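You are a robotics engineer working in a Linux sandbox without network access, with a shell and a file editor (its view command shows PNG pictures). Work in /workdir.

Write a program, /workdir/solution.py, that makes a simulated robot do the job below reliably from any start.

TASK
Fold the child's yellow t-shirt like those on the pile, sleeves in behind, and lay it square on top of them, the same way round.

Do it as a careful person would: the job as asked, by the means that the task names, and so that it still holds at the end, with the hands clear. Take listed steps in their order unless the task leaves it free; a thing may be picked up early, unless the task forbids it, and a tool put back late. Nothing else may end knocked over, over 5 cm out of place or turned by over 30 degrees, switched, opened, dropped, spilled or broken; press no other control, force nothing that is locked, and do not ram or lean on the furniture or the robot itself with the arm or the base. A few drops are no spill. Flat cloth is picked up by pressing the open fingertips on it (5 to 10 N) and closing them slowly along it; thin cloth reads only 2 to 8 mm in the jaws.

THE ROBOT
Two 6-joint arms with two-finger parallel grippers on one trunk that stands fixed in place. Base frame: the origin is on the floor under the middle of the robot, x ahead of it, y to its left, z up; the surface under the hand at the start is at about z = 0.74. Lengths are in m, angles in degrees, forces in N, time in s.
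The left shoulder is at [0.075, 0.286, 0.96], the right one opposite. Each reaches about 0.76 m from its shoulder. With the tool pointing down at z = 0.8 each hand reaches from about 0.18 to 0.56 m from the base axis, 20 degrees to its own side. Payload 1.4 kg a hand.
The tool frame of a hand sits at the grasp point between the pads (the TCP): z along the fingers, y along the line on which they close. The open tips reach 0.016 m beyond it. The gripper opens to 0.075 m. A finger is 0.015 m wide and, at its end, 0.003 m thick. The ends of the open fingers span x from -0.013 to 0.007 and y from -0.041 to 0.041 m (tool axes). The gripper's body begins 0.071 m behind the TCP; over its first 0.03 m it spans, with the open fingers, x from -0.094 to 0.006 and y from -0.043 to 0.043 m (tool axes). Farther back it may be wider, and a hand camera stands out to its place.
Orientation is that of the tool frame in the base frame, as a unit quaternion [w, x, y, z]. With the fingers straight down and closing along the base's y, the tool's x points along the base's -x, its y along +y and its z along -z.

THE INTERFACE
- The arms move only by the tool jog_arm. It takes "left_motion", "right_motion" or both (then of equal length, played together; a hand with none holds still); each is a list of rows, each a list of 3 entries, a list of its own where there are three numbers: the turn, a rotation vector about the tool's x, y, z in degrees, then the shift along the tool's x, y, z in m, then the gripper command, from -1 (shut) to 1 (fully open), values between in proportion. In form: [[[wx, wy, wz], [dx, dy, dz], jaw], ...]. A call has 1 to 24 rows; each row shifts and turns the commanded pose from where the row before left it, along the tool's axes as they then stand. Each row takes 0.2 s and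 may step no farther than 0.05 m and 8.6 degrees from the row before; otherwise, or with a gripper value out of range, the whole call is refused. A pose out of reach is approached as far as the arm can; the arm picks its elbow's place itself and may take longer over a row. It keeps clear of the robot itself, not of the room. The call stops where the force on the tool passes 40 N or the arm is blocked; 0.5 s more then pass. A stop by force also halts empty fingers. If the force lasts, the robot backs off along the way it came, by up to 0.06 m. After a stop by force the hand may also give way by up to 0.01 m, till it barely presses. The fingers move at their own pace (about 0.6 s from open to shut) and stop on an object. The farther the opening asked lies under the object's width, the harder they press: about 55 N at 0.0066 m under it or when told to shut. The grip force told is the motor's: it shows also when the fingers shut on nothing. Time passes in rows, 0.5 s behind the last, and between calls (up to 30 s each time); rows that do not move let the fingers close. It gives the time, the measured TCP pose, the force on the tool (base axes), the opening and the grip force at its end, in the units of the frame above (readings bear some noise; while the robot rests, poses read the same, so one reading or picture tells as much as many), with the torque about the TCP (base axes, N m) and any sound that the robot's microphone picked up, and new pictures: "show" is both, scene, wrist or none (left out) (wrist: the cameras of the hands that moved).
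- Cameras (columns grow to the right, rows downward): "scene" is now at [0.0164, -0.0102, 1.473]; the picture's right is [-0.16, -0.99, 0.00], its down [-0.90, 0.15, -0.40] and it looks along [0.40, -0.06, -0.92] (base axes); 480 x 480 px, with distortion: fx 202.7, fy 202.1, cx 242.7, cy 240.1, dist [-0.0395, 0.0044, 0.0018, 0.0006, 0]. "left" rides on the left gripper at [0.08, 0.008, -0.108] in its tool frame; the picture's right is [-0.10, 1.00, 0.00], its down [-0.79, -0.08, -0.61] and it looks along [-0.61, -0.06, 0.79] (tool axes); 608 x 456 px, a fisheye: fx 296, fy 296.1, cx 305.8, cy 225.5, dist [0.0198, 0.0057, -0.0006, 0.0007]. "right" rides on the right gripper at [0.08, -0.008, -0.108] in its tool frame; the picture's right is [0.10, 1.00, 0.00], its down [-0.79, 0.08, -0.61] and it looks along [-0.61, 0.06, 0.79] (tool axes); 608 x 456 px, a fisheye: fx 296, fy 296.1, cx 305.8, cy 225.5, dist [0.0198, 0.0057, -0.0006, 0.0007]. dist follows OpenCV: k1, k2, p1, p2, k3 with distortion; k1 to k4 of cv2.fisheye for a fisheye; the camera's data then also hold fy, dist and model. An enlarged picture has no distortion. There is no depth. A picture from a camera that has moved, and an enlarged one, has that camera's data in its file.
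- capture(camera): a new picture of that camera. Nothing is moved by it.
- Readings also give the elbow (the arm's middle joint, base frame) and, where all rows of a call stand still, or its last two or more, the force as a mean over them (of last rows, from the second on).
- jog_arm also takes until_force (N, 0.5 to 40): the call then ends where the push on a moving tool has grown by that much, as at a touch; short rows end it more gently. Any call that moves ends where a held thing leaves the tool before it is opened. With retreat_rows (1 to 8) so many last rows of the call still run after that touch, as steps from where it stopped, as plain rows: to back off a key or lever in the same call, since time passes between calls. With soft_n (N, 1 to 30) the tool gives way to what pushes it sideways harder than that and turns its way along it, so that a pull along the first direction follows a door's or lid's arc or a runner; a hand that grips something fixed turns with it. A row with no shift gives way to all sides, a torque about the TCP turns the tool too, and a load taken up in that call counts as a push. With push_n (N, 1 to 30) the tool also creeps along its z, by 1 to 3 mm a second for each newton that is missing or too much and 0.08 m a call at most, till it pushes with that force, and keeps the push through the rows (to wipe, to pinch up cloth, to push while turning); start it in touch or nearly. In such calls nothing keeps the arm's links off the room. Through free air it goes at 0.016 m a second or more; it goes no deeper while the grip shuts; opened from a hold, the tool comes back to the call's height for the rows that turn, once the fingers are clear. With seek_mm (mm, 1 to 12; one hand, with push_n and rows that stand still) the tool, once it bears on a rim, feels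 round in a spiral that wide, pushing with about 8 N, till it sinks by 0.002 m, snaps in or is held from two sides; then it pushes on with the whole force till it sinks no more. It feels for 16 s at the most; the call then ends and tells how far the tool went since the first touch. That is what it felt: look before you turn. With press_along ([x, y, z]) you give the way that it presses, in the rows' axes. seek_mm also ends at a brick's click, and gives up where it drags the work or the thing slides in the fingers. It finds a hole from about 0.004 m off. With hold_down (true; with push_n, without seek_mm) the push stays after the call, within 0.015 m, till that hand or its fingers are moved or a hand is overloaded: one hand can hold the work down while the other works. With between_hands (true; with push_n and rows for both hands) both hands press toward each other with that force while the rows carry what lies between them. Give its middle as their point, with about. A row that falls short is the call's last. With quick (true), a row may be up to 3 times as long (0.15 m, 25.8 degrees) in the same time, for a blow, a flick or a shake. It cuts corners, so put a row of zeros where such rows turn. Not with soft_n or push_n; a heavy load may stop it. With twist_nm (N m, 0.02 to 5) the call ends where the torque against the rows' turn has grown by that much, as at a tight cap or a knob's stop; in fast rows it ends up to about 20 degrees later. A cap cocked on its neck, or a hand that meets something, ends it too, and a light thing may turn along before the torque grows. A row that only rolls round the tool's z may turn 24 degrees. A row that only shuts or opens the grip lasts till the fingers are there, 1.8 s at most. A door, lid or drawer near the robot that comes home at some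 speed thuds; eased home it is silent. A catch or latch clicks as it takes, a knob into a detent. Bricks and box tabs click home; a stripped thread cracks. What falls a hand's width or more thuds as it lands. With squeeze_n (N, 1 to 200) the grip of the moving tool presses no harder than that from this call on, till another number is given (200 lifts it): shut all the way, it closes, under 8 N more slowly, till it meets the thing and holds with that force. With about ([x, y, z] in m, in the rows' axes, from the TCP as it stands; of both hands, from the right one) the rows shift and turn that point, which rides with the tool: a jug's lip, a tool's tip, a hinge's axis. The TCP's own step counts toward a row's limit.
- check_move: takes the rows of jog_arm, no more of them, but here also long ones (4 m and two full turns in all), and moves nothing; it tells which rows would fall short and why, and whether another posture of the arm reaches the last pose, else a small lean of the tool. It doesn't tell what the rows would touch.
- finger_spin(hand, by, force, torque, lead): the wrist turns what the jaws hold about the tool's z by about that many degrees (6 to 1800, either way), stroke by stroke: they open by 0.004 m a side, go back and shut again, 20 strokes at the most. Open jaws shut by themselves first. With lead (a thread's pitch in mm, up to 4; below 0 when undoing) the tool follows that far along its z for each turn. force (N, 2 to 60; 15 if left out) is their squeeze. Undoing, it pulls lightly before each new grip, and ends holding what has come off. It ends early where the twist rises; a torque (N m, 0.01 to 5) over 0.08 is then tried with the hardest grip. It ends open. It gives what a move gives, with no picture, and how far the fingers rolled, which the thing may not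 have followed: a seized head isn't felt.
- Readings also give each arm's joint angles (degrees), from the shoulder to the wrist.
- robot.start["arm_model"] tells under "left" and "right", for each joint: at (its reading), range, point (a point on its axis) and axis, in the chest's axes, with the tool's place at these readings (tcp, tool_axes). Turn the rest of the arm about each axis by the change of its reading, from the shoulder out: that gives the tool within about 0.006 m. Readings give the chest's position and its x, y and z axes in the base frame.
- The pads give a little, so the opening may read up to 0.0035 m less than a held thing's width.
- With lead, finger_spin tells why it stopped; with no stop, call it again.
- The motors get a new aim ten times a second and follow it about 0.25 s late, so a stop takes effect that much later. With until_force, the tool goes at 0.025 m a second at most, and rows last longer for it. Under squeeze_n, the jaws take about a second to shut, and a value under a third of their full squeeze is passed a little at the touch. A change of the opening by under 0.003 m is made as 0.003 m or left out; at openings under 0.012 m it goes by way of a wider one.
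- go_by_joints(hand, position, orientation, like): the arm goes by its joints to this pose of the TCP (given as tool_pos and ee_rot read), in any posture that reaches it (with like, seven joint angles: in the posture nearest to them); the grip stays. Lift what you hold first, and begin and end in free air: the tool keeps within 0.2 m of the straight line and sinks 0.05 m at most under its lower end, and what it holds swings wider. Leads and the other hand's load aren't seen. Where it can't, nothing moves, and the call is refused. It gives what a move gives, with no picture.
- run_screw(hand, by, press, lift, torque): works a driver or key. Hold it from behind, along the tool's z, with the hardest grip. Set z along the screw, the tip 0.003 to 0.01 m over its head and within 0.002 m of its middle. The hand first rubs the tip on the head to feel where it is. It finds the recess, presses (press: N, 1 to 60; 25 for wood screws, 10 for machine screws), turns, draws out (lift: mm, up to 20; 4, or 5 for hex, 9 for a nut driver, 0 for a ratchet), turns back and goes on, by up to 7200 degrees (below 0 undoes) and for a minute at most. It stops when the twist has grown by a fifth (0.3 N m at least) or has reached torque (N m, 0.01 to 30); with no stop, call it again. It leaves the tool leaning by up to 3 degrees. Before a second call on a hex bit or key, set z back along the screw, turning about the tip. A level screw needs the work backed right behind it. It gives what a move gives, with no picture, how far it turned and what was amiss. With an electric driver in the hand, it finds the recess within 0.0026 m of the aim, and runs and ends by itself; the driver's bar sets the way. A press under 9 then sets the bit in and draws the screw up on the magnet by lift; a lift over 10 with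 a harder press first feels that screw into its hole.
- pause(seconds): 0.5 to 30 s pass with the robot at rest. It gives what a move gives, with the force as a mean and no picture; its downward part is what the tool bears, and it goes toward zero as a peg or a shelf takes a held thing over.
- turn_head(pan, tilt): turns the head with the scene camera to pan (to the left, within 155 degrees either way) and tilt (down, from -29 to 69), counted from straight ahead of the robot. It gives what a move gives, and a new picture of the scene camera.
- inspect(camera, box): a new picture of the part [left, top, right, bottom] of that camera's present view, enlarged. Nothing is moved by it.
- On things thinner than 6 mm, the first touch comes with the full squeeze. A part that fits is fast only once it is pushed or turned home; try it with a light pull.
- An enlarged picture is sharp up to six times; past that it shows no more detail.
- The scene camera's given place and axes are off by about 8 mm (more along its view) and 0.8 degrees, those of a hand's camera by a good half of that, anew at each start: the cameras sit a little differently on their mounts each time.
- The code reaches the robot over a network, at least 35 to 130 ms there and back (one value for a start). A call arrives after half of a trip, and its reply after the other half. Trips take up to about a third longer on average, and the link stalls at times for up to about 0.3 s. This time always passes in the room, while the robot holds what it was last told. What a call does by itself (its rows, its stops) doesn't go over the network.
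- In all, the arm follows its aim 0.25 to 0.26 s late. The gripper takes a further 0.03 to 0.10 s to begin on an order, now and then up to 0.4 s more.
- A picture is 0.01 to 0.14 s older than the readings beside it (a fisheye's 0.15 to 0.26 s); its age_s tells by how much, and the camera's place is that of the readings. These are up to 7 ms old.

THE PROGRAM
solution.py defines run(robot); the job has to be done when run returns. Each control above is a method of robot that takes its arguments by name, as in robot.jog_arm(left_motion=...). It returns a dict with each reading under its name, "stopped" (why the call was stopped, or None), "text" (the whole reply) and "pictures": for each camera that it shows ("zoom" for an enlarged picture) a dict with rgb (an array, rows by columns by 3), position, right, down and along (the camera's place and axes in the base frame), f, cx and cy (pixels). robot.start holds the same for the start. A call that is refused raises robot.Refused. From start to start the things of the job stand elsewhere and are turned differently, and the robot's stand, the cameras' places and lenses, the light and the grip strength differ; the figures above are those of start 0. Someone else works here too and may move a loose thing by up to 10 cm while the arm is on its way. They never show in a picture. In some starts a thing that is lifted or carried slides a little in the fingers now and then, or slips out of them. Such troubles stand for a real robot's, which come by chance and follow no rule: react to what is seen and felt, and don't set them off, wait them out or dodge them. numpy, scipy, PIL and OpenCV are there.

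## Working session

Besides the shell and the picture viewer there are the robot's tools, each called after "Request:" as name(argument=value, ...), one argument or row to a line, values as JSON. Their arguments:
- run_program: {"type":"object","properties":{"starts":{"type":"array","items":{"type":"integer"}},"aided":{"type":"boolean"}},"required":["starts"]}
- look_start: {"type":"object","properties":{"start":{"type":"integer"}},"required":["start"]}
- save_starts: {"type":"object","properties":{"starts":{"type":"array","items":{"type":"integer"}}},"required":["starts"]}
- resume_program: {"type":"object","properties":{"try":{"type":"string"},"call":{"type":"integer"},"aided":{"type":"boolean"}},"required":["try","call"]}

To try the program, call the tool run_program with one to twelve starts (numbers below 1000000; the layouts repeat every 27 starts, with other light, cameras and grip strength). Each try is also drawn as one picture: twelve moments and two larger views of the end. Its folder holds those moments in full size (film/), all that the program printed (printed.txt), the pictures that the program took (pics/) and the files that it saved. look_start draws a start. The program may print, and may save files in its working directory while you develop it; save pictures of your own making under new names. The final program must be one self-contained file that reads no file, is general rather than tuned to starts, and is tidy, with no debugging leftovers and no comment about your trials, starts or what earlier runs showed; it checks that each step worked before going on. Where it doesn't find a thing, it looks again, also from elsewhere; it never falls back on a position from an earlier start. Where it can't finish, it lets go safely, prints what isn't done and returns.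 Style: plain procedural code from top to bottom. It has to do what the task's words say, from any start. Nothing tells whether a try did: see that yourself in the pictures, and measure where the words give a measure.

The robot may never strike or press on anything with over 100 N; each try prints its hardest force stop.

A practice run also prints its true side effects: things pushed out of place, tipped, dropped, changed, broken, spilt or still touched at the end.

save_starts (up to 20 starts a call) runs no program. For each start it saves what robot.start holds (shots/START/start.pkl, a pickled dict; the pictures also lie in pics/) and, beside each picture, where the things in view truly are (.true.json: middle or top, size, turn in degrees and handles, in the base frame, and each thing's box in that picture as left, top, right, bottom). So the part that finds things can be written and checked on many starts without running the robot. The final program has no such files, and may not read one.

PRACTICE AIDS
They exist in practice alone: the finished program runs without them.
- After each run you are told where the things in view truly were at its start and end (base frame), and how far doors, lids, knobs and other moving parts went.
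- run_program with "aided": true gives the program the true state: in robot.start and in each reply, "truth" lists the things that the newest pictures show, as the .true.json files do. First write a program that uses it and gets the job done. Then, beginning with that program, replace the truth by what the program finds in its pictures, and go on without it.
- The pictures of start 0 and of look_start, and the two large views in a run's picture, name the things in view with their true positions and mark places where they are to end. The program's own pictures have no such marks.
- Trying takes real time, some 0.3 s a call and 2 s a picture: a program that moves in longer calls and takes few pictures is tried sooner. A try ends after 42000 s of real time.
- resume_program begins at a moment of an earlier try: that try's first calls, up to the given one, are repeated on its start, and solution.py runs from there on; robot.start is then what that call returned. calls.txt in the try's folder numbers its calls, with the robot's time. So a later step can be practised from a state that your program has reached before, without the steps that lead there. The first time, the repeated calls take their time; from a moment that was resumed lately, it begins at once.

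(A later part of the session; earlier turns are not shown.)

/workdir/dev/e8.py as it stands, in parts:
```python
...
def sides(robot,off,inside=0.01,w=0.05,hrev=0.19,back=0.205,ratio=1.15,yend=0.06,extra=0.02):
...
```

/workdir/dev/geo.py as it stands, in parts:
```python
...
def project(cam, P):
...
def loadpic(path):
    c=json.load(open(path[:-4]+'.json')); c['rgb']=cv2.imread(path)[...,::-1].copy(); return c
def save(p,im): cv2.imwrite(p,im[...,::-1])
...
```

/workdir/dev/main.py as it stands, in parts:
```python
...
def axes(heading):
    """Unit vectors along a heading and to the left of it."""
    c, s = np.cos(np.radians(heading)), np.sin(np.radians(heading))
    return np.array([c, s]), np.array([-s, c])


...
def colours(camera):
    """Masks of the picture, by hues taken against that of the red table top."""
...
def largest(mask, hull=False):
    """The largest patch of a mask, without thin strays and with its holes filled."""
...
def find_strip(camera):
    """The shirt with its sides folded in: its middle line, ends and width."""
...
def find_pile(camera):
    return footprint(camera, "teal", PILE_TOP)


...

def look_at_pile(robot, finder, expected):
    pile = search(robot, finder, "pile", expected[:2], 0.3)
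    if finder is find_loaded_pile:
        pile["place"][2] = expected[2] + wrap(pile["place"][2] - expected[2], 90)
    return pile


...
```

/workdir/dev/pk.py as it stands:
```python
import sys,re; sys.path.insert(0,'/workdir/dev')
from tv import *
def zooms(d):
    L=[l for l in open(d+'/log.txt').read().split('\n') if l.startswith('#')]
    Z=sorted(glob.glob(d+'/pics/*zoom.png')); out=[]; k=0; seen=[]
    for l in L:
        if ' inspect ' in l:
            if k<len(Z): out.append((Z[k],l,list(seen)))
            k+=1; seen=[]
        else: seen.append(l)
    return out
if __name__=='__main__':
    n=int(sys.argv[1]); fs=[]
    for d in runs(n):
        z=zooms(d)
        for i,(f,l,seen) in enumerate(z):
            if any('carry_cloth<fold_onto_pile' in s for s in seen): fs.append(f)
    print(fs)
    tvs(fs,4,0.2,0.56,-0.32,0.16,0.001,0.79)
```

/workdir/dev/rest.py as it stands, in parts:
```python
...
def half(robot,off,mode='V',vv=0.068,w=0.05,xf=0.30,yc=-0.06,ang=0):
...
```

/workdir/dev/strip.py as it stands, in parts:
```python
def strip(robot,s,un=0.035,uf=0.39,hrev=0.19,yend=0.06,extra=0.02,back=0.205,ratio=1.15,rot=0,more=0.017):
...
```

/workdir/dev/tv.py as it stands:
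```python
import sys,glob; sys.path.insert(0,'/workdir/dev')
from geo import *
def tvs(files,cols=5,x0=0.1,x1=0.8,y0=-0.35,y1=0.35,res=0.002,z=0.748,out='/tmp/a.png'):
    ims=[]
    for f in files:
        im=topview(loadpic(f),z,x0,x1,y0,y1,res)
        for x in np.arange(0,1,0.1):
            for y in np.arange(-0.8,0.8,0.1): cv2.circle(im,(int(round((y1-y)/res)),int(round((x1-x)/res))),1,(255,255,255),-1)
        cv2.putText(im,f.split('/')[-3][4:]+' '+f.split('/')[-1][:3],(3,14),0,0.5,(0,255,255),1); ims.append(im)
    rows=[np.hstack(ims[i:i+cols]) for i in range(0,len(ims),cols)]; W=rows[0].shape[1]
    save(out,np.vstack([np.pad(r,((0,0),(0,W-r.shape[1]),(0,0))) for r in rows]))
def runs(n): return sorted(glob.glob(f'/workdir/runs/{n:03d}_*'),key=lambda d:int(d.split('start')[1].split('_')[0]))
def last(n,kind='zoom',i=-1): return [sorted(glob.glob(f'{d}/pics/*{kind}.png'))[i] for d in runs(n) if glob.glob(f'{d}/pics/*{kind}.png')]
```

Request:
run_program(
  starts=[405,407,408,409,411,413,414,415,423,424,428,429],
)

```text
start 405: the program ran to its end; ended at 318 s after 159 calls; force stops 0; side effects: none; picture: runs/036_start405/film.png
truly, at the start (base frame, m): yellow t-shirt middle [0.4, -0.06, 0.742], its own corners (two of the hem, then the upper outer ends) [[0.169, 0.107, 0.742], [0.168, -0.226, 0.742], [0.515, -0.312, 0.743], [0.515, 0.192, 0.743]], the middle of its top edge [0.603, -0.06, 0.742], 100% lying open
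truly, at the end (base frame, m): yellow t-shirt middle [0.39, -0.528, 0.793], its own corners (two of the hem, then the upper outer ends) [[0.471, -0.487, 0.786], [0.464, -0.6, 0.787], [0.444, -0.517, 0.787], [0.446, -0.565, 0.792]], the middle of its top edge [0.511, -0.537, 0.773], 33% lying open; folded teal t-shirt middle [0.391, -0.523, 0.771], turned -90.0 degrees; folded white t-shirt middle [0.402, -0.514, 0.75], turned -84.0 degrees

start 407: the program ran to its end; ended at 405 s after 205 calls; force stops 1, the hardest at 40 N; side effects: none; picture: runs/036_start407/film.png
truly, at the start (base frame, m): yellow t-shirt middle [0.499, -0.017, 0.742], its own corners (two of the hem, then the upper outer ends) [[0.278, 0.162, 0.742], [0.258, -0.17, 0.742], [0.599, -0.276, 0.743], [0.628, 0.228, 0.743]], the middle of its top edge [0.702, -0.029, 0.742], 100% lying open; folded teal t-shirt middle [0.431, -0.464, 0.771], turned -61.0 degrees; folded white t-shirt middle [0.438, -0.46, 0.75], turned -64.0 degrees
truly, at the end (base frame, m): yellow t-shirt middle [0.421, -0.454, 0.793], its own corners (two of the hem, then the upper outer ends) [[0.453, -0.347, 0.788], [0.499, -0.426, 0.792], [0.472, -0.422, 0.787], [0.473, -0.464, 0.8]], the middle of its top edge [0.528, -0.394, 0.78], 32% lying open; folded teal t-shirt middle [0.421, -0.448, 0.771], turned -61.0 degrees; folded white t-shirt middle [0.419, -0.453, 0.75], turned -61.0 degrees

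start 408: the program ran to its end; ended at 488 s after 283 calls; force stops 0; side effects: tee pile was pushed out of place; picture: runs/036_start408/film.png
truly, at the start (base frame, m): yellow t-shirt middle [0.488, -0.017, 0.742], its own corners (two of the hem, then the upper outer ends) [[0.255, 0.147, 0.742], [0.258, -0.186, 0.742], [0.605, -0.268, 0.743], [0.6, 0.237, 0.743]], the middle of its top edge [0.691, -0.015, 0.742], 100% lying open; folded teal t-shirt middle [0.354, -0.462, 0.771], turned -87.0 degrees; folded white t-shirt middle [0.365, -0.457, 0.75], turned -90.0 degrees
truly, at the end (base frame, m): yellow t-shirt middle [0.285, -0.282, 0.792], its own corners (two of the hem, then the upper outer ends) [[0.376, -0.247, 0.795], [0.365, -0.298, 0.79], [0.334, -0.25, 0.788], [0.33, -0.301, 0.795]], the middle of its top edge [0.4, -0.254, 0.785], 30% lying open; folded teal t-shirt middle [0.299, -0.287, 0.771], turned -92.0 degrees; folded white t-shirt middle [0.302, -0.286, 0.75], turned -91.0 degrees
FAIL the pile doesn't come to its place

start 409: the program ran to its end; ended at 384 s after 200 calls; force stops 0; side effects: none; picture: runs/036_start409/film.png
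truly, at the start (base frame, m): yellow t-shirt middle [0.421, -0.012, 0.742], its own corners (two of the hem, then the upper outer ends) [[0.193, 0.16, 0.742], [0.186, -0.173, 0.742], [0.53, -0.267, 0.743], [0.541, 0.237, 0.743]], the middle of its top edge [0.624, -0.017, 0.742], 100% lying open; folded teal t-shirt middle [0.422, -0.437, 0.771], turned -105.0 degrees; folded white t-shirt middle [0.432, -0.436, 0.75], turned -108.0 degrees
truly, at the end (base frame, m): yellow t-shirt middle [0.407, -0.44, 0.792], its own corners (two of the hem, then the upper outer ends) [[0.499, -0.433, 0.795], [0.463, -0.495, 0.791], [0.454, -0.445, 0.786], [0.461, -0.462, 0.798]], the middle of its top edge [0.531, -0.442, 0.783], 32% lying open; folded teal t-shirt middle [0.424, -0.444, 0.771], turned -99.0 degrees; folded white t-shirt middle [0.427, -0.448, 0.75], turned -98.0 degrees

start 411: the program ran to its end; ended at 328 s after 169 calls; force stops 0; side effects: none; picture: runs/036_start411/film.png
truly, at the start (base frame, m): yellow t-shirt middle [0.461, -0.007, 0.742], its own corners (two of the hem, then the upper outer ends) [[0.226, 0.154, 0.742], [0.234, -0.179, 0.742], [0.582, -0.256, 0.743], [0.57, 0.248, 0.743]], the middle of its top edge [0.664, -0.002, 0.742], 100% lying open; folded teal t-shirt middle [0.361, -0.462, 0.771], turned -101.0 degrees; folded white t-shirt middle [0.371, -0.463, 0.75], turned -104.0 degrees
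truly, at the end (base frame, m): yellow t-shirt middle [0.338, -0.454, 0.792], its own corners (two of the hem, then the upper outer ends) [[0.448, -0.434, 0.788], [0.406, -0.53, 0.791], [0.391, -0.474, 0.787], [0.385, -0.482, 0.792]], the middle of its top edge [0.451, -0.479, 0.783], 32% lying open; folded teal t-shirt middle [0.344, -0.453, 0.771], turned -107.0 degrees; folded white t-shirt middle [0.346, -0.455, 0.75], turned -109.0 degrees

start 413: the program ran to its end; ended at 348 s after 181 calls; force stops 0; side effects: none; picture: runs/036_start413/film.png
truly, at the start (base frame, m): yellow t-shirt middle [0.451, 0.04, 0.742], its own corners (two of the hem, then the upper outer ends) [[0.21, 0.192, 0.742], [0.231, -0.14, 0.742], [0.581, -0.204, 0.743], [0.55, 0.299, 0.743]], the middle of its top edge [0.654, 0.053, 0.742], 100% lying open; folded teal t-shirt middle [0.35, -0.418, 0.771], turned -79.0 degrees; folded white t-shirt middle [0.361, -0.406, 0.75], turned -82.0 degrees
truly, at the end (base frame, m): yellow t-shirt middle [0.318, -0.418, 0.791], its own corners (two of the hem, then the upper outer ends) [[0.4, -0.363, 0.79], [0.393, -0.515, 0.772], [0.378, -0.409, 0.787], [0.382, -0.444, 0.792]], the middle of its top edge [0.438, -0.391, 0.783], 32% lying open; folded teal t-shirt middle [0.339, -0.412, 0.771], turned -86.0 degrees; folded white t-shirt middle [0.345, -0.406, 0.75], turned -85.0 degrees

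start 414: the program ran to its end; ended at 260 s after 126 calls; force stops 0; side effects: none; picture: runs/036_start414/film.png
truly, at the start (base frame, m): yellow t-shirt middle [0.429, 0.023, 0.742], its own corners (two of the hem, then the upper outer ends) [[0.193, 0.184, 0.742], [0.202, -0.149, 0.742], [0.55, -0.226, 0.743], [0.537, 0.279, 0.743]], the middle of its top edge [0.632, 0.029, 0.742], 100% lying open; folded teal t-shirt middle [0.392, -0.407, 0.771], turned -94.0 degrees; folded white t-shirt middle [0.402, -0.408, 0.75], turned -97.0 degrees
truly, at the end (base frame, m): yellow t-shirt middle [0.353, -0.398, 0.792], its own corners (two of the hem, then the upper outer ends) [[0.439, -0.334, 0.783], [0.407, -0.458, 0.79], [0.42, -0.391, 0.788], [0.406, -0.437, 0.792]], the middle of its top edge [0.48, -0.424, 0.783], 33% lying open; folded teal t-shirt middle [0.37, -0.392, 0.771], turned -97.0 degrees; folded white t-shirt middle [0.373, -0.397, 0.75], turned -99.0 degrees

start 415: the program ran to its end; ended at 258 s after 127 calls; force stops 0; side effects: none; picture: runs/036_start415/film.png
truly, at the start (base frame, m): yellow t-shirt middle [0.556, 0.097, 0.742], its own corners (two of the hem, then the upper outer ends) [[0.318, 0.254, 0.742], [0.332, -0.078, 0.742], [0.681, -0.15, 0.743], [0.66, 0.354, 0.742]], the middle of its top edge [0.759, 0.106, 0.742], 100% lying open
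truly, at the end (base frame, m): yellow t-shirt middle [0.518, -0.306, 0.791], its own corners (two of the hem, then the upper outer ends) [[0.609, -0.322, 0.791], [0.541, -0.419, 0.771], [0.59, -0.29, 0.791], [0.557, -0.36, 0.792]], the middle of its top edge [0.644, -0.326, 0.78], 32% lying open

start 423: the program ran to its end; ended at 481 s after 262 calls; force stops 0; side effects: none; picture: runs/036_start423/film.png
truly, at the start (base frame, m): yellow t-shirt middle [0.512, -0.112, 0.742], its own corners (two of the hem, then the upper outer ends) [[0.287, 0.063, 0.742], [0.275, -0.27, 0.742], [0.617, -0.369, 0.743], [0.636, 0.136, 0.743]], the middle of its top edge [0.715, -0.12, 0.742], 100% lying open
truly, at the end (base frame, m): yellow t-shirt middle [0.485, -0.509, 0.792], its own corners (two of the hem, then the upper outer ends) [[0.597, -0.524, 0.79], [0.539, -0.582, 0.791], [0.539, -0.526, 0.787], [0.542, -0.524, 0.788]], the middle of its top edge [0.596, -0.536, 0.79], 31% lying open; folded teal t-shirt middle [0.503, -0.508, 0.771], turned -110.0 degrees; folded white t-shirt middle [0.5, -0.513, 0.75], turned -107.0 degrees

start 424: the program ran to its end; ended at 360 s after 178 calls; force stops 0; side effects: none; picture: runs/036_start424/film.png
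truly, at the start (base frame, m): yellow t-shirt middle [0.477, 0.081, 0.742], its own corners (two of the hem, then the upper outer ends) [[0.243, 0.244, 0.742], [0.248, -0.089, 0.742], [0.595, -0.17, 0.743], [0.588, 0.335, 0.743]], the middle of its top edge [0.68, 0.084, 0.742], 100% lying open; folded teal t-shirt middle [0.538, -0.354, 0.771], turned -66.0 degrees
truly, at the end (base frame, m): yellow t-shirt middle [0.502, -0.368, 0.793], its own corners (two of the hem, then the upper outer ends) [[0.538, -0.289, 0.789], [0.613, -0.423, 0.788], [0.518, -0.362, 0.787], [0.586, -0.376, 0.788]], the middle of its top edge [0.624, -0.337, 0.782], 33% lying open

start 428: the program ran to its end; ended at 477 s after 258 calls; force stops 1, the hardest at 40 N; side effects: none; picture: runs/036_start428/film.png
truly, at the start (base frame, m): yellow t-shirt middle [0.484, 0.096, 0.742], its own corners (two of the hem, then the upper outer ends) [[0.258, 0.27, 0.742], [0.247, -0.062, 0.742], [0.59, -0.16, 0.743], [0.607, 0.344, 0.743]], the middle of its top edge [0.687, 0.089, 0.742], 100% lying open; folded teal t-shirt middle [0.366, -0.262, 0.771], turned -80.0 degrees; folded white t-shirt middle [0.377, -0.25, 0.75], turned -83.0 degrees
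truly, at the end (base frame, m): yellow t-shirt middle [0.37, -0.252, 0.79], its own corners (two of the hem, then the upper outer ends) [[0.405, -0.161, 0.793], [0.448, -0.297, 0.786], [0.421, -0.243, 0.788], [0.453, -0.314, 0.792]], the middle of its top edge [0.496, -0.247, 0.767], 34% lying open

start 429: the program ran to its end; ended at 319 s after 164 calls; force stops 0; side effects: none; picture: runs/036_start429/film.png
truly, at the start (base frame, m): yellow t-shirt middle [0.409, -0.022, 0.742], its own corners (two of the hem, then the upper outer ends) [[0.174, 0.139, 0.742], [0.181, -0.194, 0.742], [0.529, -0.271, 0.743], [0.518, 0.233, 0.743]], the middle of its top edge [0.612, -0.017, 0.742], 100% lying open; folded teal t-shirt middle [0.411, -0.443, 0.771], turned -114.0 degrees; folded white t-shirt middle [0.42, -0.438, 0.75], turned -116.0 degrees
truly, at the end (base frame, m): yellow t-shirt middle [0.368, -0.434, 0.794], its own corners (two of the hem, then the upper outer ends) [[0.483, -0.443, 0.788], [0.431, -0.506, 0.789], [0.412, -0.408, 0.79], [0.383, -0.481, 0.799]], the middle of its top edge [0.484, -0.456, 0.787], 30% lying open; folded teal t-shirt middle [0.383, -0.435, 0.771], turned -114.0 degrees; folded white t-shirt middle [0.387, -0.427, 0.75], turned -117.0 degrees
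```

```bash
cd /workdir; cat dev/geo.py | head -60; ls runs/036_start405/pics | head -50 | tr '\n' ' '; python3 dev/pk.py 36 >/dev/null
```

```text
import numpy as np, cv2, pickle, json
def project(cam, P):
    P=np.asarray(P,float); d=P-np.asarray(cam['position'])
    x,y,z=d@np.asarray(cam['right']),d@np.asarray(cam['down']),d@np.asarray(cam['along'])
    k=cam.get('dist'); fy=cam.get('fy',cam['f'])
    if cam.get('model')=='fisheye':
        r=np.hypot(x,y)+1e-12; t=np.arctan2(r,z)
        s=t*(1+k[0]*t**2+k[1]*t**4+k[2]*t**6+k[3]*t**8)/r
        a,b=x*s,y*s
    else:
        z=np.maximum(z,1e-6); a,b=x/z,y/z
        if k is not None:
            r2=a*a+b*b; g=1+k[0]*r2+k[1]*r2**2+k[4]*r2**3
            a,b=a*g+2*k[2]*a*b+k[3]*(r2+2*a*a), b*g+k[2]*(r2+2*b*b)+2*k[3]*a*b
    return np.stack([cam['cx']+cam['f']*a,cam['cy']+fy*b],-1)
def topview(cam,z=0.742,x0=0.05,x1=1.05,y0=-0.85,y1=0.85,res=0.002):
    xs=np.arange(x1,x0,-res); ys=np.arange(y1,y0,-res)
    X,Y=np.meshgrid(xs,ys,indexing='ij')
    uv=project(cam,np.stack([X,Y,np.full_like(X,z)],-1)).astype(np.float32)
    return cv2.remap(cam['rgb'],uv[...,0],uv[...,1],cv2.INTER_LINEAR)
def grid(im,x1,y1,res,step=0.1):
    im=im.copy()
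    for x in np.arange(-1,1.5,step):
        r=int(round((x1-x)/res))
        if 0<=r<im.shape[0]:
            im[r,::4]=255; cv2.putText(im,f'{x:.2f}',(0,r),0,0.35,(255,255,255))
    for y in np.arange(-1,1.5,step):
        c=int(round((y1-y)/res))
        if 0<=c<im.shape[1]:
            im[::4,c]=255; cv2.putText(im,f'{y:.2f}',(c,10),0,0.35,(255,255,255))
    return im
def loadpic(path):
    c=json.load(open(path[:-4]+'.json')); c['rgb']=cv2.imread(path)[...,::-1].copy(); return c
def save(p,im): cv2.imwrite(p,im[...,::-1])
HALF=np.array([[0,0.1665],[0.257,0.1665],[0.249,0.203],[0.343,0.259],[0.408,0.150],[0.438,0.068],[0.452,0.054],[0.440,0.035],[0.436,0]])
OUT=np.vstack([HALF,HALF[-2::-1]*[1,-1]])
def rays(cam,uv):
    uv=np.asarray(uv,float).reshape(-1,1,2); K=np.array([[cam['f'],0,cam['cx']],[0,cam.get('fy',cam['f']),cam['cy']],[0,0,1.]])
    if cam.get('model')=='fisheye': ab=cv2.fisheye.undistortPoints(uv,K,np.array(cam['dist'],float))
    else: ab=cv2.undistortPoints(uv,K,np.array(cam.get('dist',np.zeros(5)),float))
    ab=ab.reshape(-1,2)
    return ab[:,:1]*np.array(cam['right'])+ab[:,1:]*np.array(cam['down'])+np.array(cam['along'])
def polydist(P,poly):
    a=poly; b=np.roll(poly,-1,0); e=b-a
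    t=np.clip(((P[:,None]-a)*e).sum(-1)/(e*e).sum(-1),0,1); d=P[:,None]-a-t[...,None]*e
    n=np.linalg.norm(d,axis=-1); i=n.argmin(1); r=np.arange(len(P))
    return n[r,i]*np.sign(e[i,0]*d[r,i,1]-e[i,1]*d[r,i,0])
def truthof(s):
    T={}
    for c in ['scene','left','right']:
        for t in json.load(open(f'/workdir/shots/{s}/pics/000_{c}.true.json'))['things']: T[t['name']]=t
    return T
def trueframe(t):
    o=np.array(t['own_corners'])[:,:2]; c=(o[0]+o[1])/2; v=o[0]-o[1]+o[3]-o[2]; v/=np.linalg.norm(v)
    return c,np.array([v[1],-v[0]]),v
000_left.json 000_left.png 000_right.json 000_right.png 000_scene.json 000_scene.png 001_scene.json 001_scene.png 003_zoom.json 003_zoom.png 008_right.json 008_right.png 016_left.json 016_left.png 030_zoom.json 030_zoom.png 031_zoom.json 031_zoom.png 032_zoom.json 032_zoom.png 036_right.json 036_right.png 049_zoom.json 049_zoom.png 053_right.json 053_right.png 065_zoom.json 065_zoom.png 069_right.json 069_right.png 079_zoom.json 079_zoom.png 082_right.json 082_right.png 089_left.json 089_left.png 091_zoom.json 091_zoom.png 096_left.json 096_left.png 097_right.json 097_right.png 101_zoom.json 101_zoom.png 106_left.json 106_left.png 107_right.json 107_right.png 111_left.json 111_left.png 
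```

View /tmp/a.png

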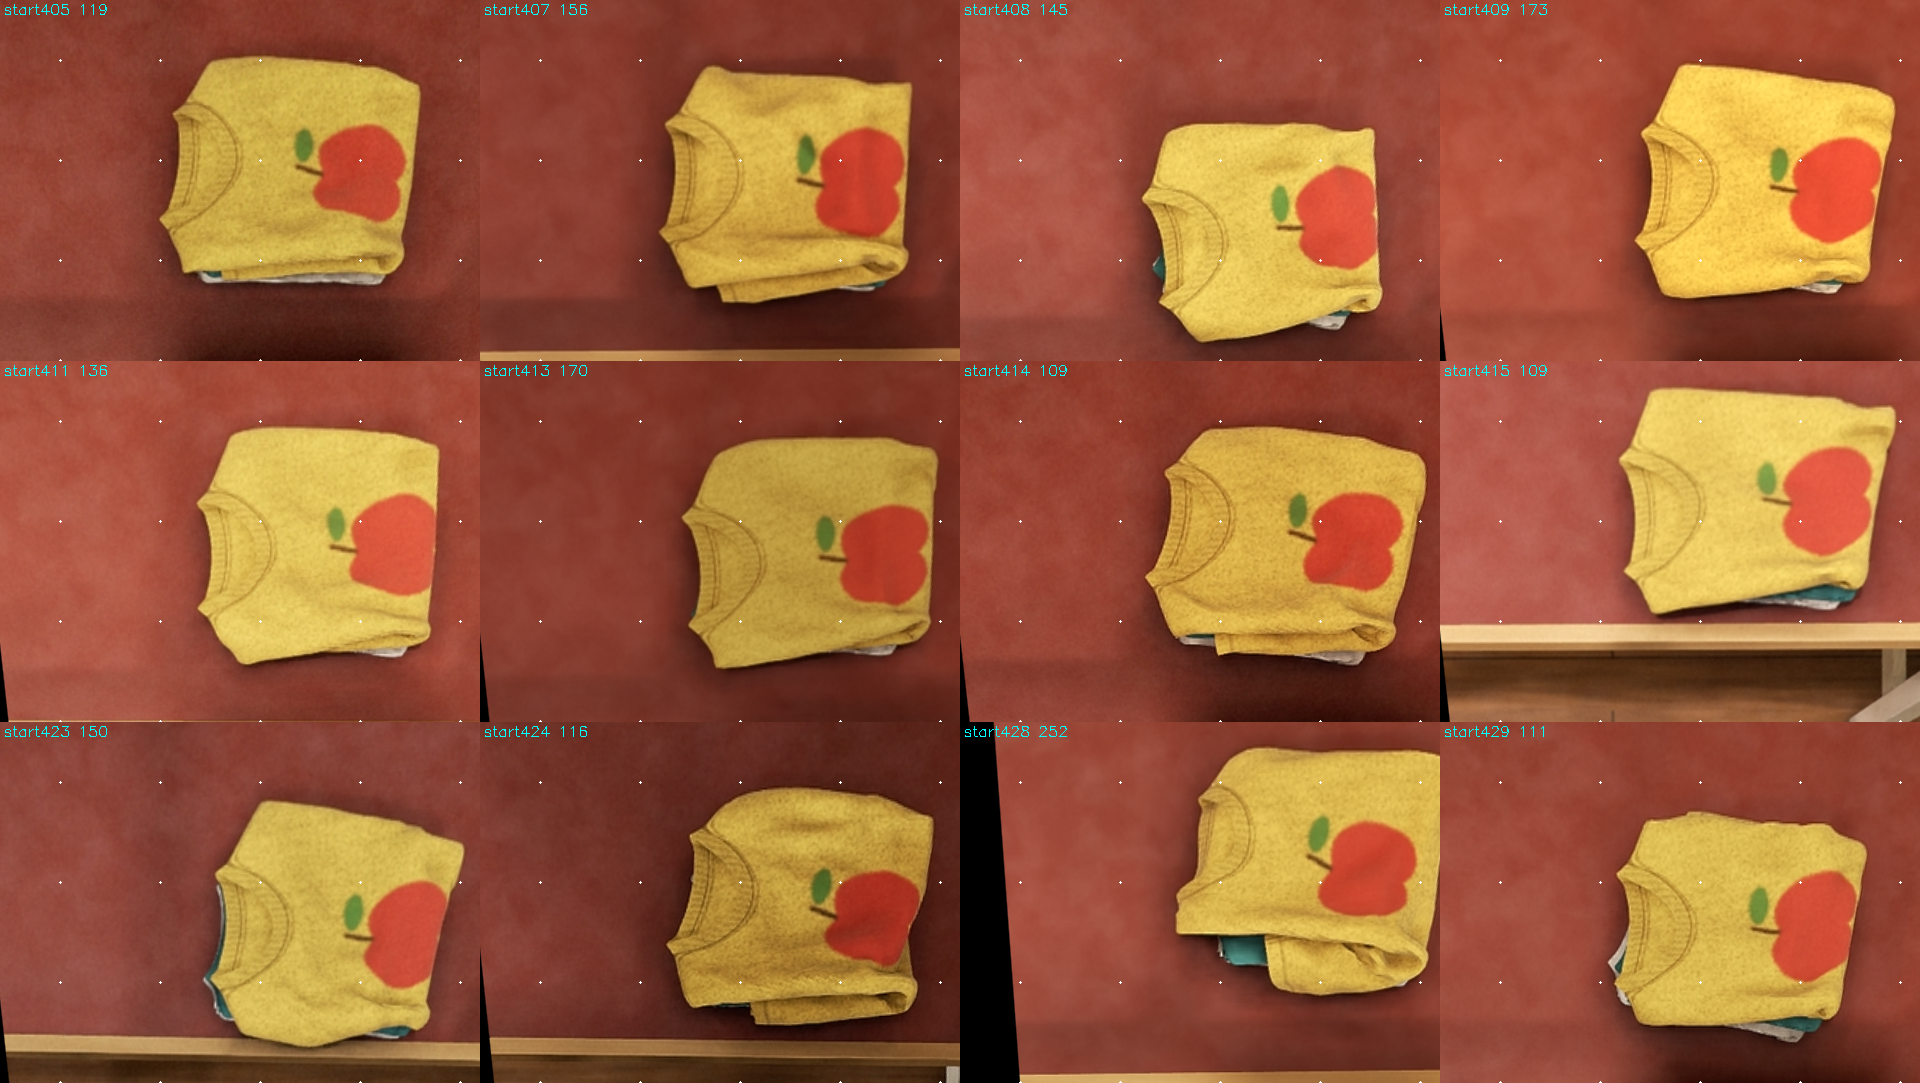

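```bash
cd /workdir; cat dev/st.py; python3 dev/st.py 36
```

```text
import sys; sys.path.insert(0,'/workdir/dev')
from pk import *
import main as M
np.set_printoptions(precision=0,suppress=True)
fs=[]
for n in map(int,sys.argv[1:]):
  for d in runs(n):
    z=[a for a in zooms(d) if 'look_at_strip' in a[1]]
    if not z: continue
    f=z[0][0]; c=loadpic(f); s=M.find_strip(c)
    if s is None: print(d,'none'); continue
    fs.append(f); a,b=M.axes(s['heading']); m=M.colours(c)
    patch=M.largest(M.from_above(c,m['yellow'],0.748)); mot=M.largest(patch&M.from_above(c,m['red'],0.748))
    P=M.GRID[mot]-s['hem']; Q=s['points']-s['hem']; tip=Q[Q@a>s['length']-0.012]@b
    print(d.split('/')[-1],'hem',s['hem']*1000,'hd %.0f L %.0f'%(s['heading'],s['length']*1000),s['widths']*1000,'apple %.0f collar %.0f'%((P@b).mean()*1000,(tip.min()+tip.max())*500),open(d+'/log.txt').readline().strip()[8:])
tvs(fs,4,0.24,0.52,-0.02,0.5,0.0011,0.748)
036_start405 hem [389.  44.] hd 88 L 434 [193. 188. 187. 189. 191. 191. 188. 188. 184.] apple 4 collar -1 405 {'short': 0.038}
036_start407 hem [386.  28.] hd 86 L 430 [167. 171. 177. 181. 184. 187. 193. 195. 187.] apple 7 collar -6 407 {'short': 0.038, 'apart': 0.005, 'rel': 0.02}
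036_start408 hem [357.  26.] hd 87 L 421 [161. 165. 172. 178. 182. 184. 183. 181. 180.] apple -6 collar -13 408 {'short': 0.032}
036_start409 hem [377.  16.] hd 90 L 414 [170. 174. 176. 180. 185. 188. 188. 189. 187.] apple 7 collar -7 409 {'short': 0.038}
036_start411 hem [383.  26.] hd 88 L 431 [180. 183. 187. 192. 199. 199. 197. 197. 194.] apple 4 collar -1 411 {'short': 0.045, 'apart': 0.005, 'rel': 0.02}
036_start413 hem [374.  22.] hd 88 L 424 [194. 193. 193. 188. 187. 186. 185. 183. 176.] apple 9 collar 4 413 {'short': 0.032, 'vn': 0.085, 'vf': 0.089}
036_start414 hem [387.  24.] hd 88 L 430 [176. 186. 188. 189. 189. 189. 194. 195. 194.] apple 0 collar -7 414 {'short': 0.038, 'apart': 0.005, 'rel': 0.02}
036_start415 hem [429.  27.] hd 85 L 446 [175. 177. 183. 189. 190. 189. 187. 188. 187.] apple 4 collar -6 415 {'short': 0.045, 'vn': 0.085, 'vf': 0.089}
036_start423 hem [371.  17.] hd 84 L 437 [168. 176. 184. 192. 197. 202. 202. 191. 173.] apple 6 collar -31 423 {'short': 0.038, 'vn': 0.085, 'vf': 0.089}
036_start424 hem [378.  20.] hd 88 L 436 [187. 189. 188. 188. 188. 186. 182. 181. 170.] apple 18 collar 5 424 {'short': 0.038, 'apart': 0.005, 'rel': 0.02}
036_start428 hem [408. -35.] hd 93 L 425 [200. 203. 198. 192. 188. 188. 188. 192. 193.] apple 20 collar 18 428 {'short': 0.038}
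036_start429 hem [384.  40.] hd 86 L 444 [178. 180. 180. 177. 177. 178. 176. 173. 169.] apple -0 collar -3 429 {'short': 0.045}
```

View /tmp/a.png

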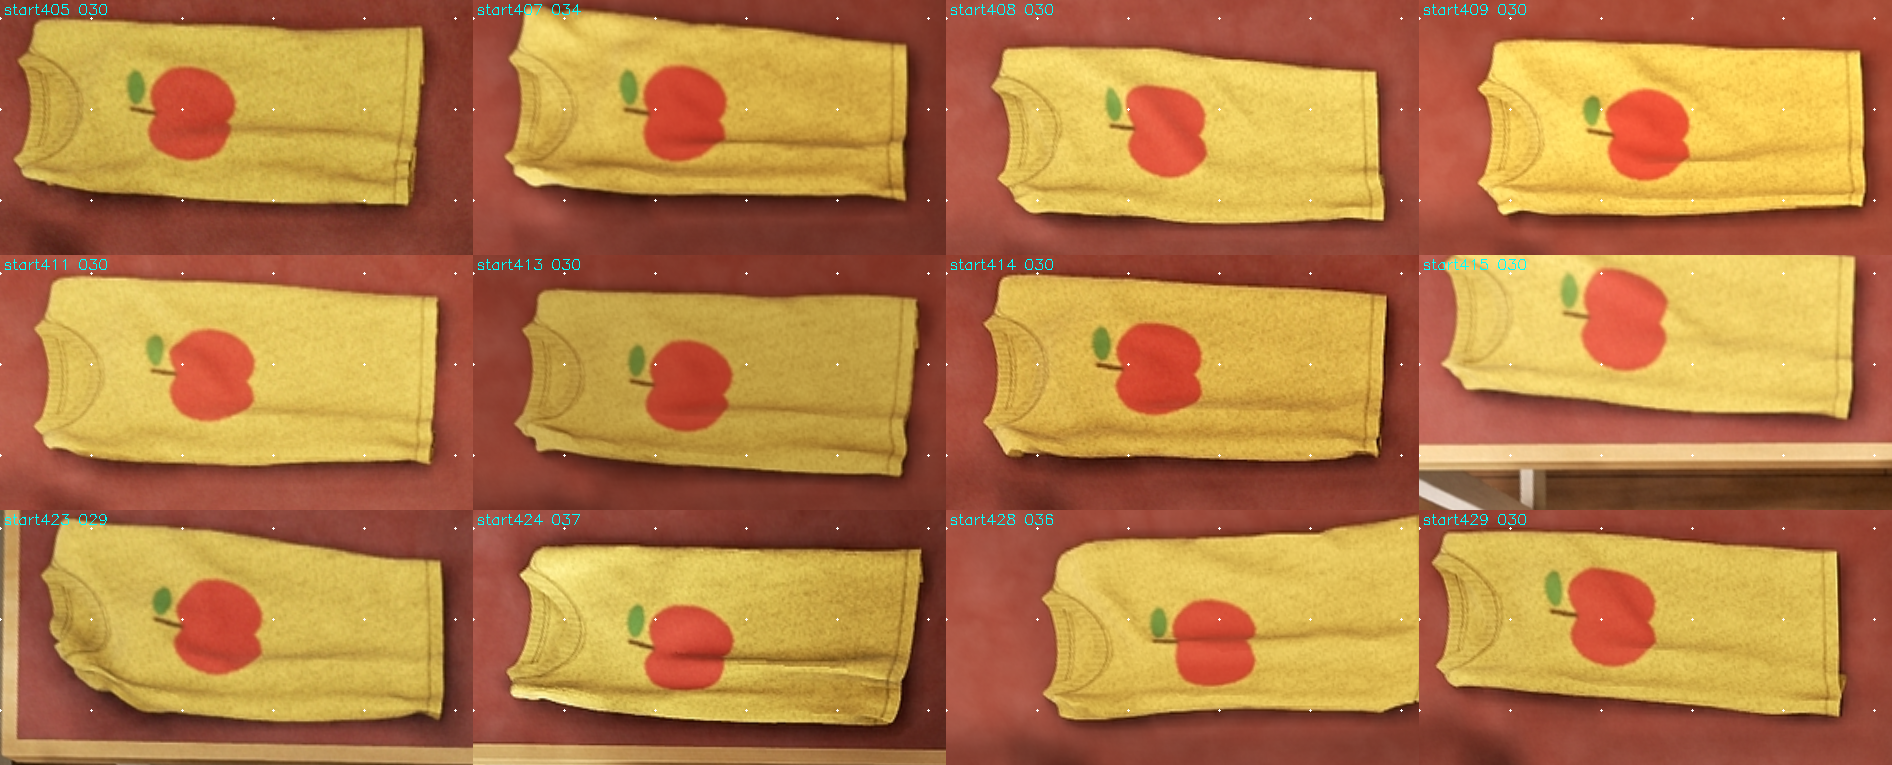

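```bash
cd /workdir; cat > dev/ov.py <<'E'
import sys,re; sys.path.insert(0,'/workdir/dev')
from pk import *
import main as M
def view(c,place,z,half=(0.17,0.15),res=0.001):
    a,b=M.axes(place[2]); U,V=np.meshgrid(np.arange(half[0],-half[0],-res),np.arange(half[1],-half[1],-res),indexing='ij')
    P=np.asarray(place[:2])+U[...,None]*a+V[...,None]*b
    uv=project(c,np.dstack([P,np.full(U.shape,z)])).astype(np.float32)
    return cv2.remap(c['rgb'],uv[...,0],uv[...,1],cv2.INTER_LINEAR),U,V
def box(im,half=(0.17,0.15),res=0.001):
    for L,W,col in((0.1145,0.0945,(0,255,255)),(0.1395,0.1195,(255,255,255))):
        p=lambda u,v:(int((half[1]-v)/res),int((half[0]-u)/res))
        m=np.zeros(im.shape[:2],np.uint8); cv2.rectangle(m,p(L,W),p(-L,-W),1,1); m[::2,::2]=0; im[m>0]=col
def stats(im,U,V):
    m=M.colours({'rgb':im}); y=M.largest(m['yellow']); u,v=U[y],V[y]
    band=lambda u0:np.percentile(v[abs(u-u0)<0.008],[99.5,0.5])*1000
    ub=lambda v0:u[abs(v-v0)<0.008].min()*1000
    ap=M.largest(y&m['red'])
    return f"u {u.min()*1000:.0f}..{u.max()*1000:.0f} v {v.max()*1000:.0f}..{v.min()*1000:.0f} L {np.ptp(u)*1000:.0f} W {np.ptp(v)*1000:.0f} fold l/r {ub(0.06):.0f} {ub(-0.06):.0f} sides@fold {band(-0.08).round()} @sh {band(0.06).round()} apple v {V[ap].mean()*1000:.0f}"
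def tile(ims,cols=6):
    rows=[np.hstack(ims[i:i+cols]) for i in range(0,len(ims),cols)]; W=rows[0].shape[1]
    save('/tmp/a.png',np.vstack([np.pad(r,((0,0),(0,W-r.shape[1]),(0,0))) for r in rows]))
if __name__=='__main__':
  ims=[]
  for n in map(int,sys.argv[1:]):
    for d in runs(n):
        z=zooms(d); k=[i for i,(f,l,seen) in enumerate(z) if any('carry_cloth<fold_onto_pile' in s for s in seen)]
        if not k: continue
        k=k[0]; before=[a for a in z[:k] if 'look_at_pile' in a[1]][-1]; pile=M.find_pile(loadpic(before[0])); strip=M.find_strip(loadpic(z[k-1][0]))
        im,U,V=view(loadpic(z[k][0]),pile['place'],0.795); a,b=M.axes(pile['place'][2]); s=strip['hem']-pile['place'][:2]
        print(d[-3:],f"strip hd {strip['heading']-pile['place'][2]:+.0f} hem u {s@a*1000:.0f} v {s@b*1000:+.0f} |",stats(im,U,V))
        box(im); cv2.putText(im,d.split('start')[1],(3,14),0,0.5,(0,255,255),1); ims.append(im)
  tile(ims)
E
python3 dev/ov.py 36
```

```text
405 strip hd -2 hem u 178 v -9 | u -123..134 v 100..-122 L 257 W 222 fold l/r -107 -122 sides@fold [  93. -112.] @sh [  99. -119.] apple v -7
407 strip hd -0 hem u 179 v -2 | u -119..130 v 119..-115 L 249 W 234 fold l/r -119 -112 sides@fold [  93. -109.] @sh [ 118. -108.] apple v nan
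408 strip hd +2 hem u 169 v -4 | u -122..121 v 126..-99 L 243 W 225 fold l/r -122 -106 sides@fold [ 88. -95.] @sh [122. -90.] apple v nan
409 strip hd +5 hem u 172 v +11 | u -128..119 v 119..-114 L 247 W 233 fold l/r -118 -127 sides@fold [  88. -109.] @sh [ 118. -113.] apple v nan
411 strip hd -1 hem u 186 v -9 | u -115..123 v 118..-118 L 238 W 236 fold l/r -108 -115 sides@fold [  98. -112.] @sh [ 115. -116.] apple v nan
413 strip hd -3 hem u 183 v -11 | u -135..119 v 113..-115 L 254 W 228 fold l/r -125 -133 sides@fold [  92. -115.] @sh [ 111. -109.] apple v nan
414 strip hd +4 hem u 185 v +5 | u -135..131 v 113..-118 L 266 W 231 fold l/r -120 -135 sides@fold [  94. -114.] @sh [ 105. -112.] apple v -13
415 strip hd -4 hem u 183 v -7 | u -135..137 v 114..-110 L 272 W 224 fold l/r -113 -133 sides@fold [  81. -103.] @sh [ 107. -109.] apple v nan
423 strip hd +1 hem u 180 v +1 | u -128..113 v 120..-123 L 241 W 243 fold l/r -115 -125 sides@fold [  85. -115.] @sh [ 113. -122.] apple v nan
424 strip hd -0 hem u 183 v -4 | u -125..136 v 113..-123 L 261 W 236 fold l/r -113 -123 sides@fold [ 100. -115.] @sh [  93. -115.] apple v nan
428 strip hd +6 hem u 161 v +12 | u -120..146 v 128..-119 L 266 W 247 fold l/r -108 -116 sides@fold [ 112. -118.] @sh [  95. -113.] apple v 3
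429 strip hd +5 hem u 175 v +3 | u -118..121 v 113..-113 L 239 W 226 fold l/r -118 -118 sides@fold [  80. -112.] @sh [ 112. -101.] apple v nan/workdir/dev/ov.py:18: RuntimeWarning: Mean of empty slice.
  return f"u {u.min()*1000:.0f}..{u.max()*1000:.0f} v {v.max()*1000:.0f}..{v.min()*1000:.0f} L {np.ptp(u)*1000:.0f} W {np.ptp(v)*1000:.0f} fold l/r {ub(0.06):.0f} {ub(-0.06):.0f} sides@fold {band(-0.08).round()} @sh {band(0.06).round()} apple v {V[ap].mean()*1000:.0f}"
numpy/_core/_methods.py:144: RuntimeWarning: invalid value encountered in scalar divide
  ret = ret.dtype.type(ret / rcount)
```

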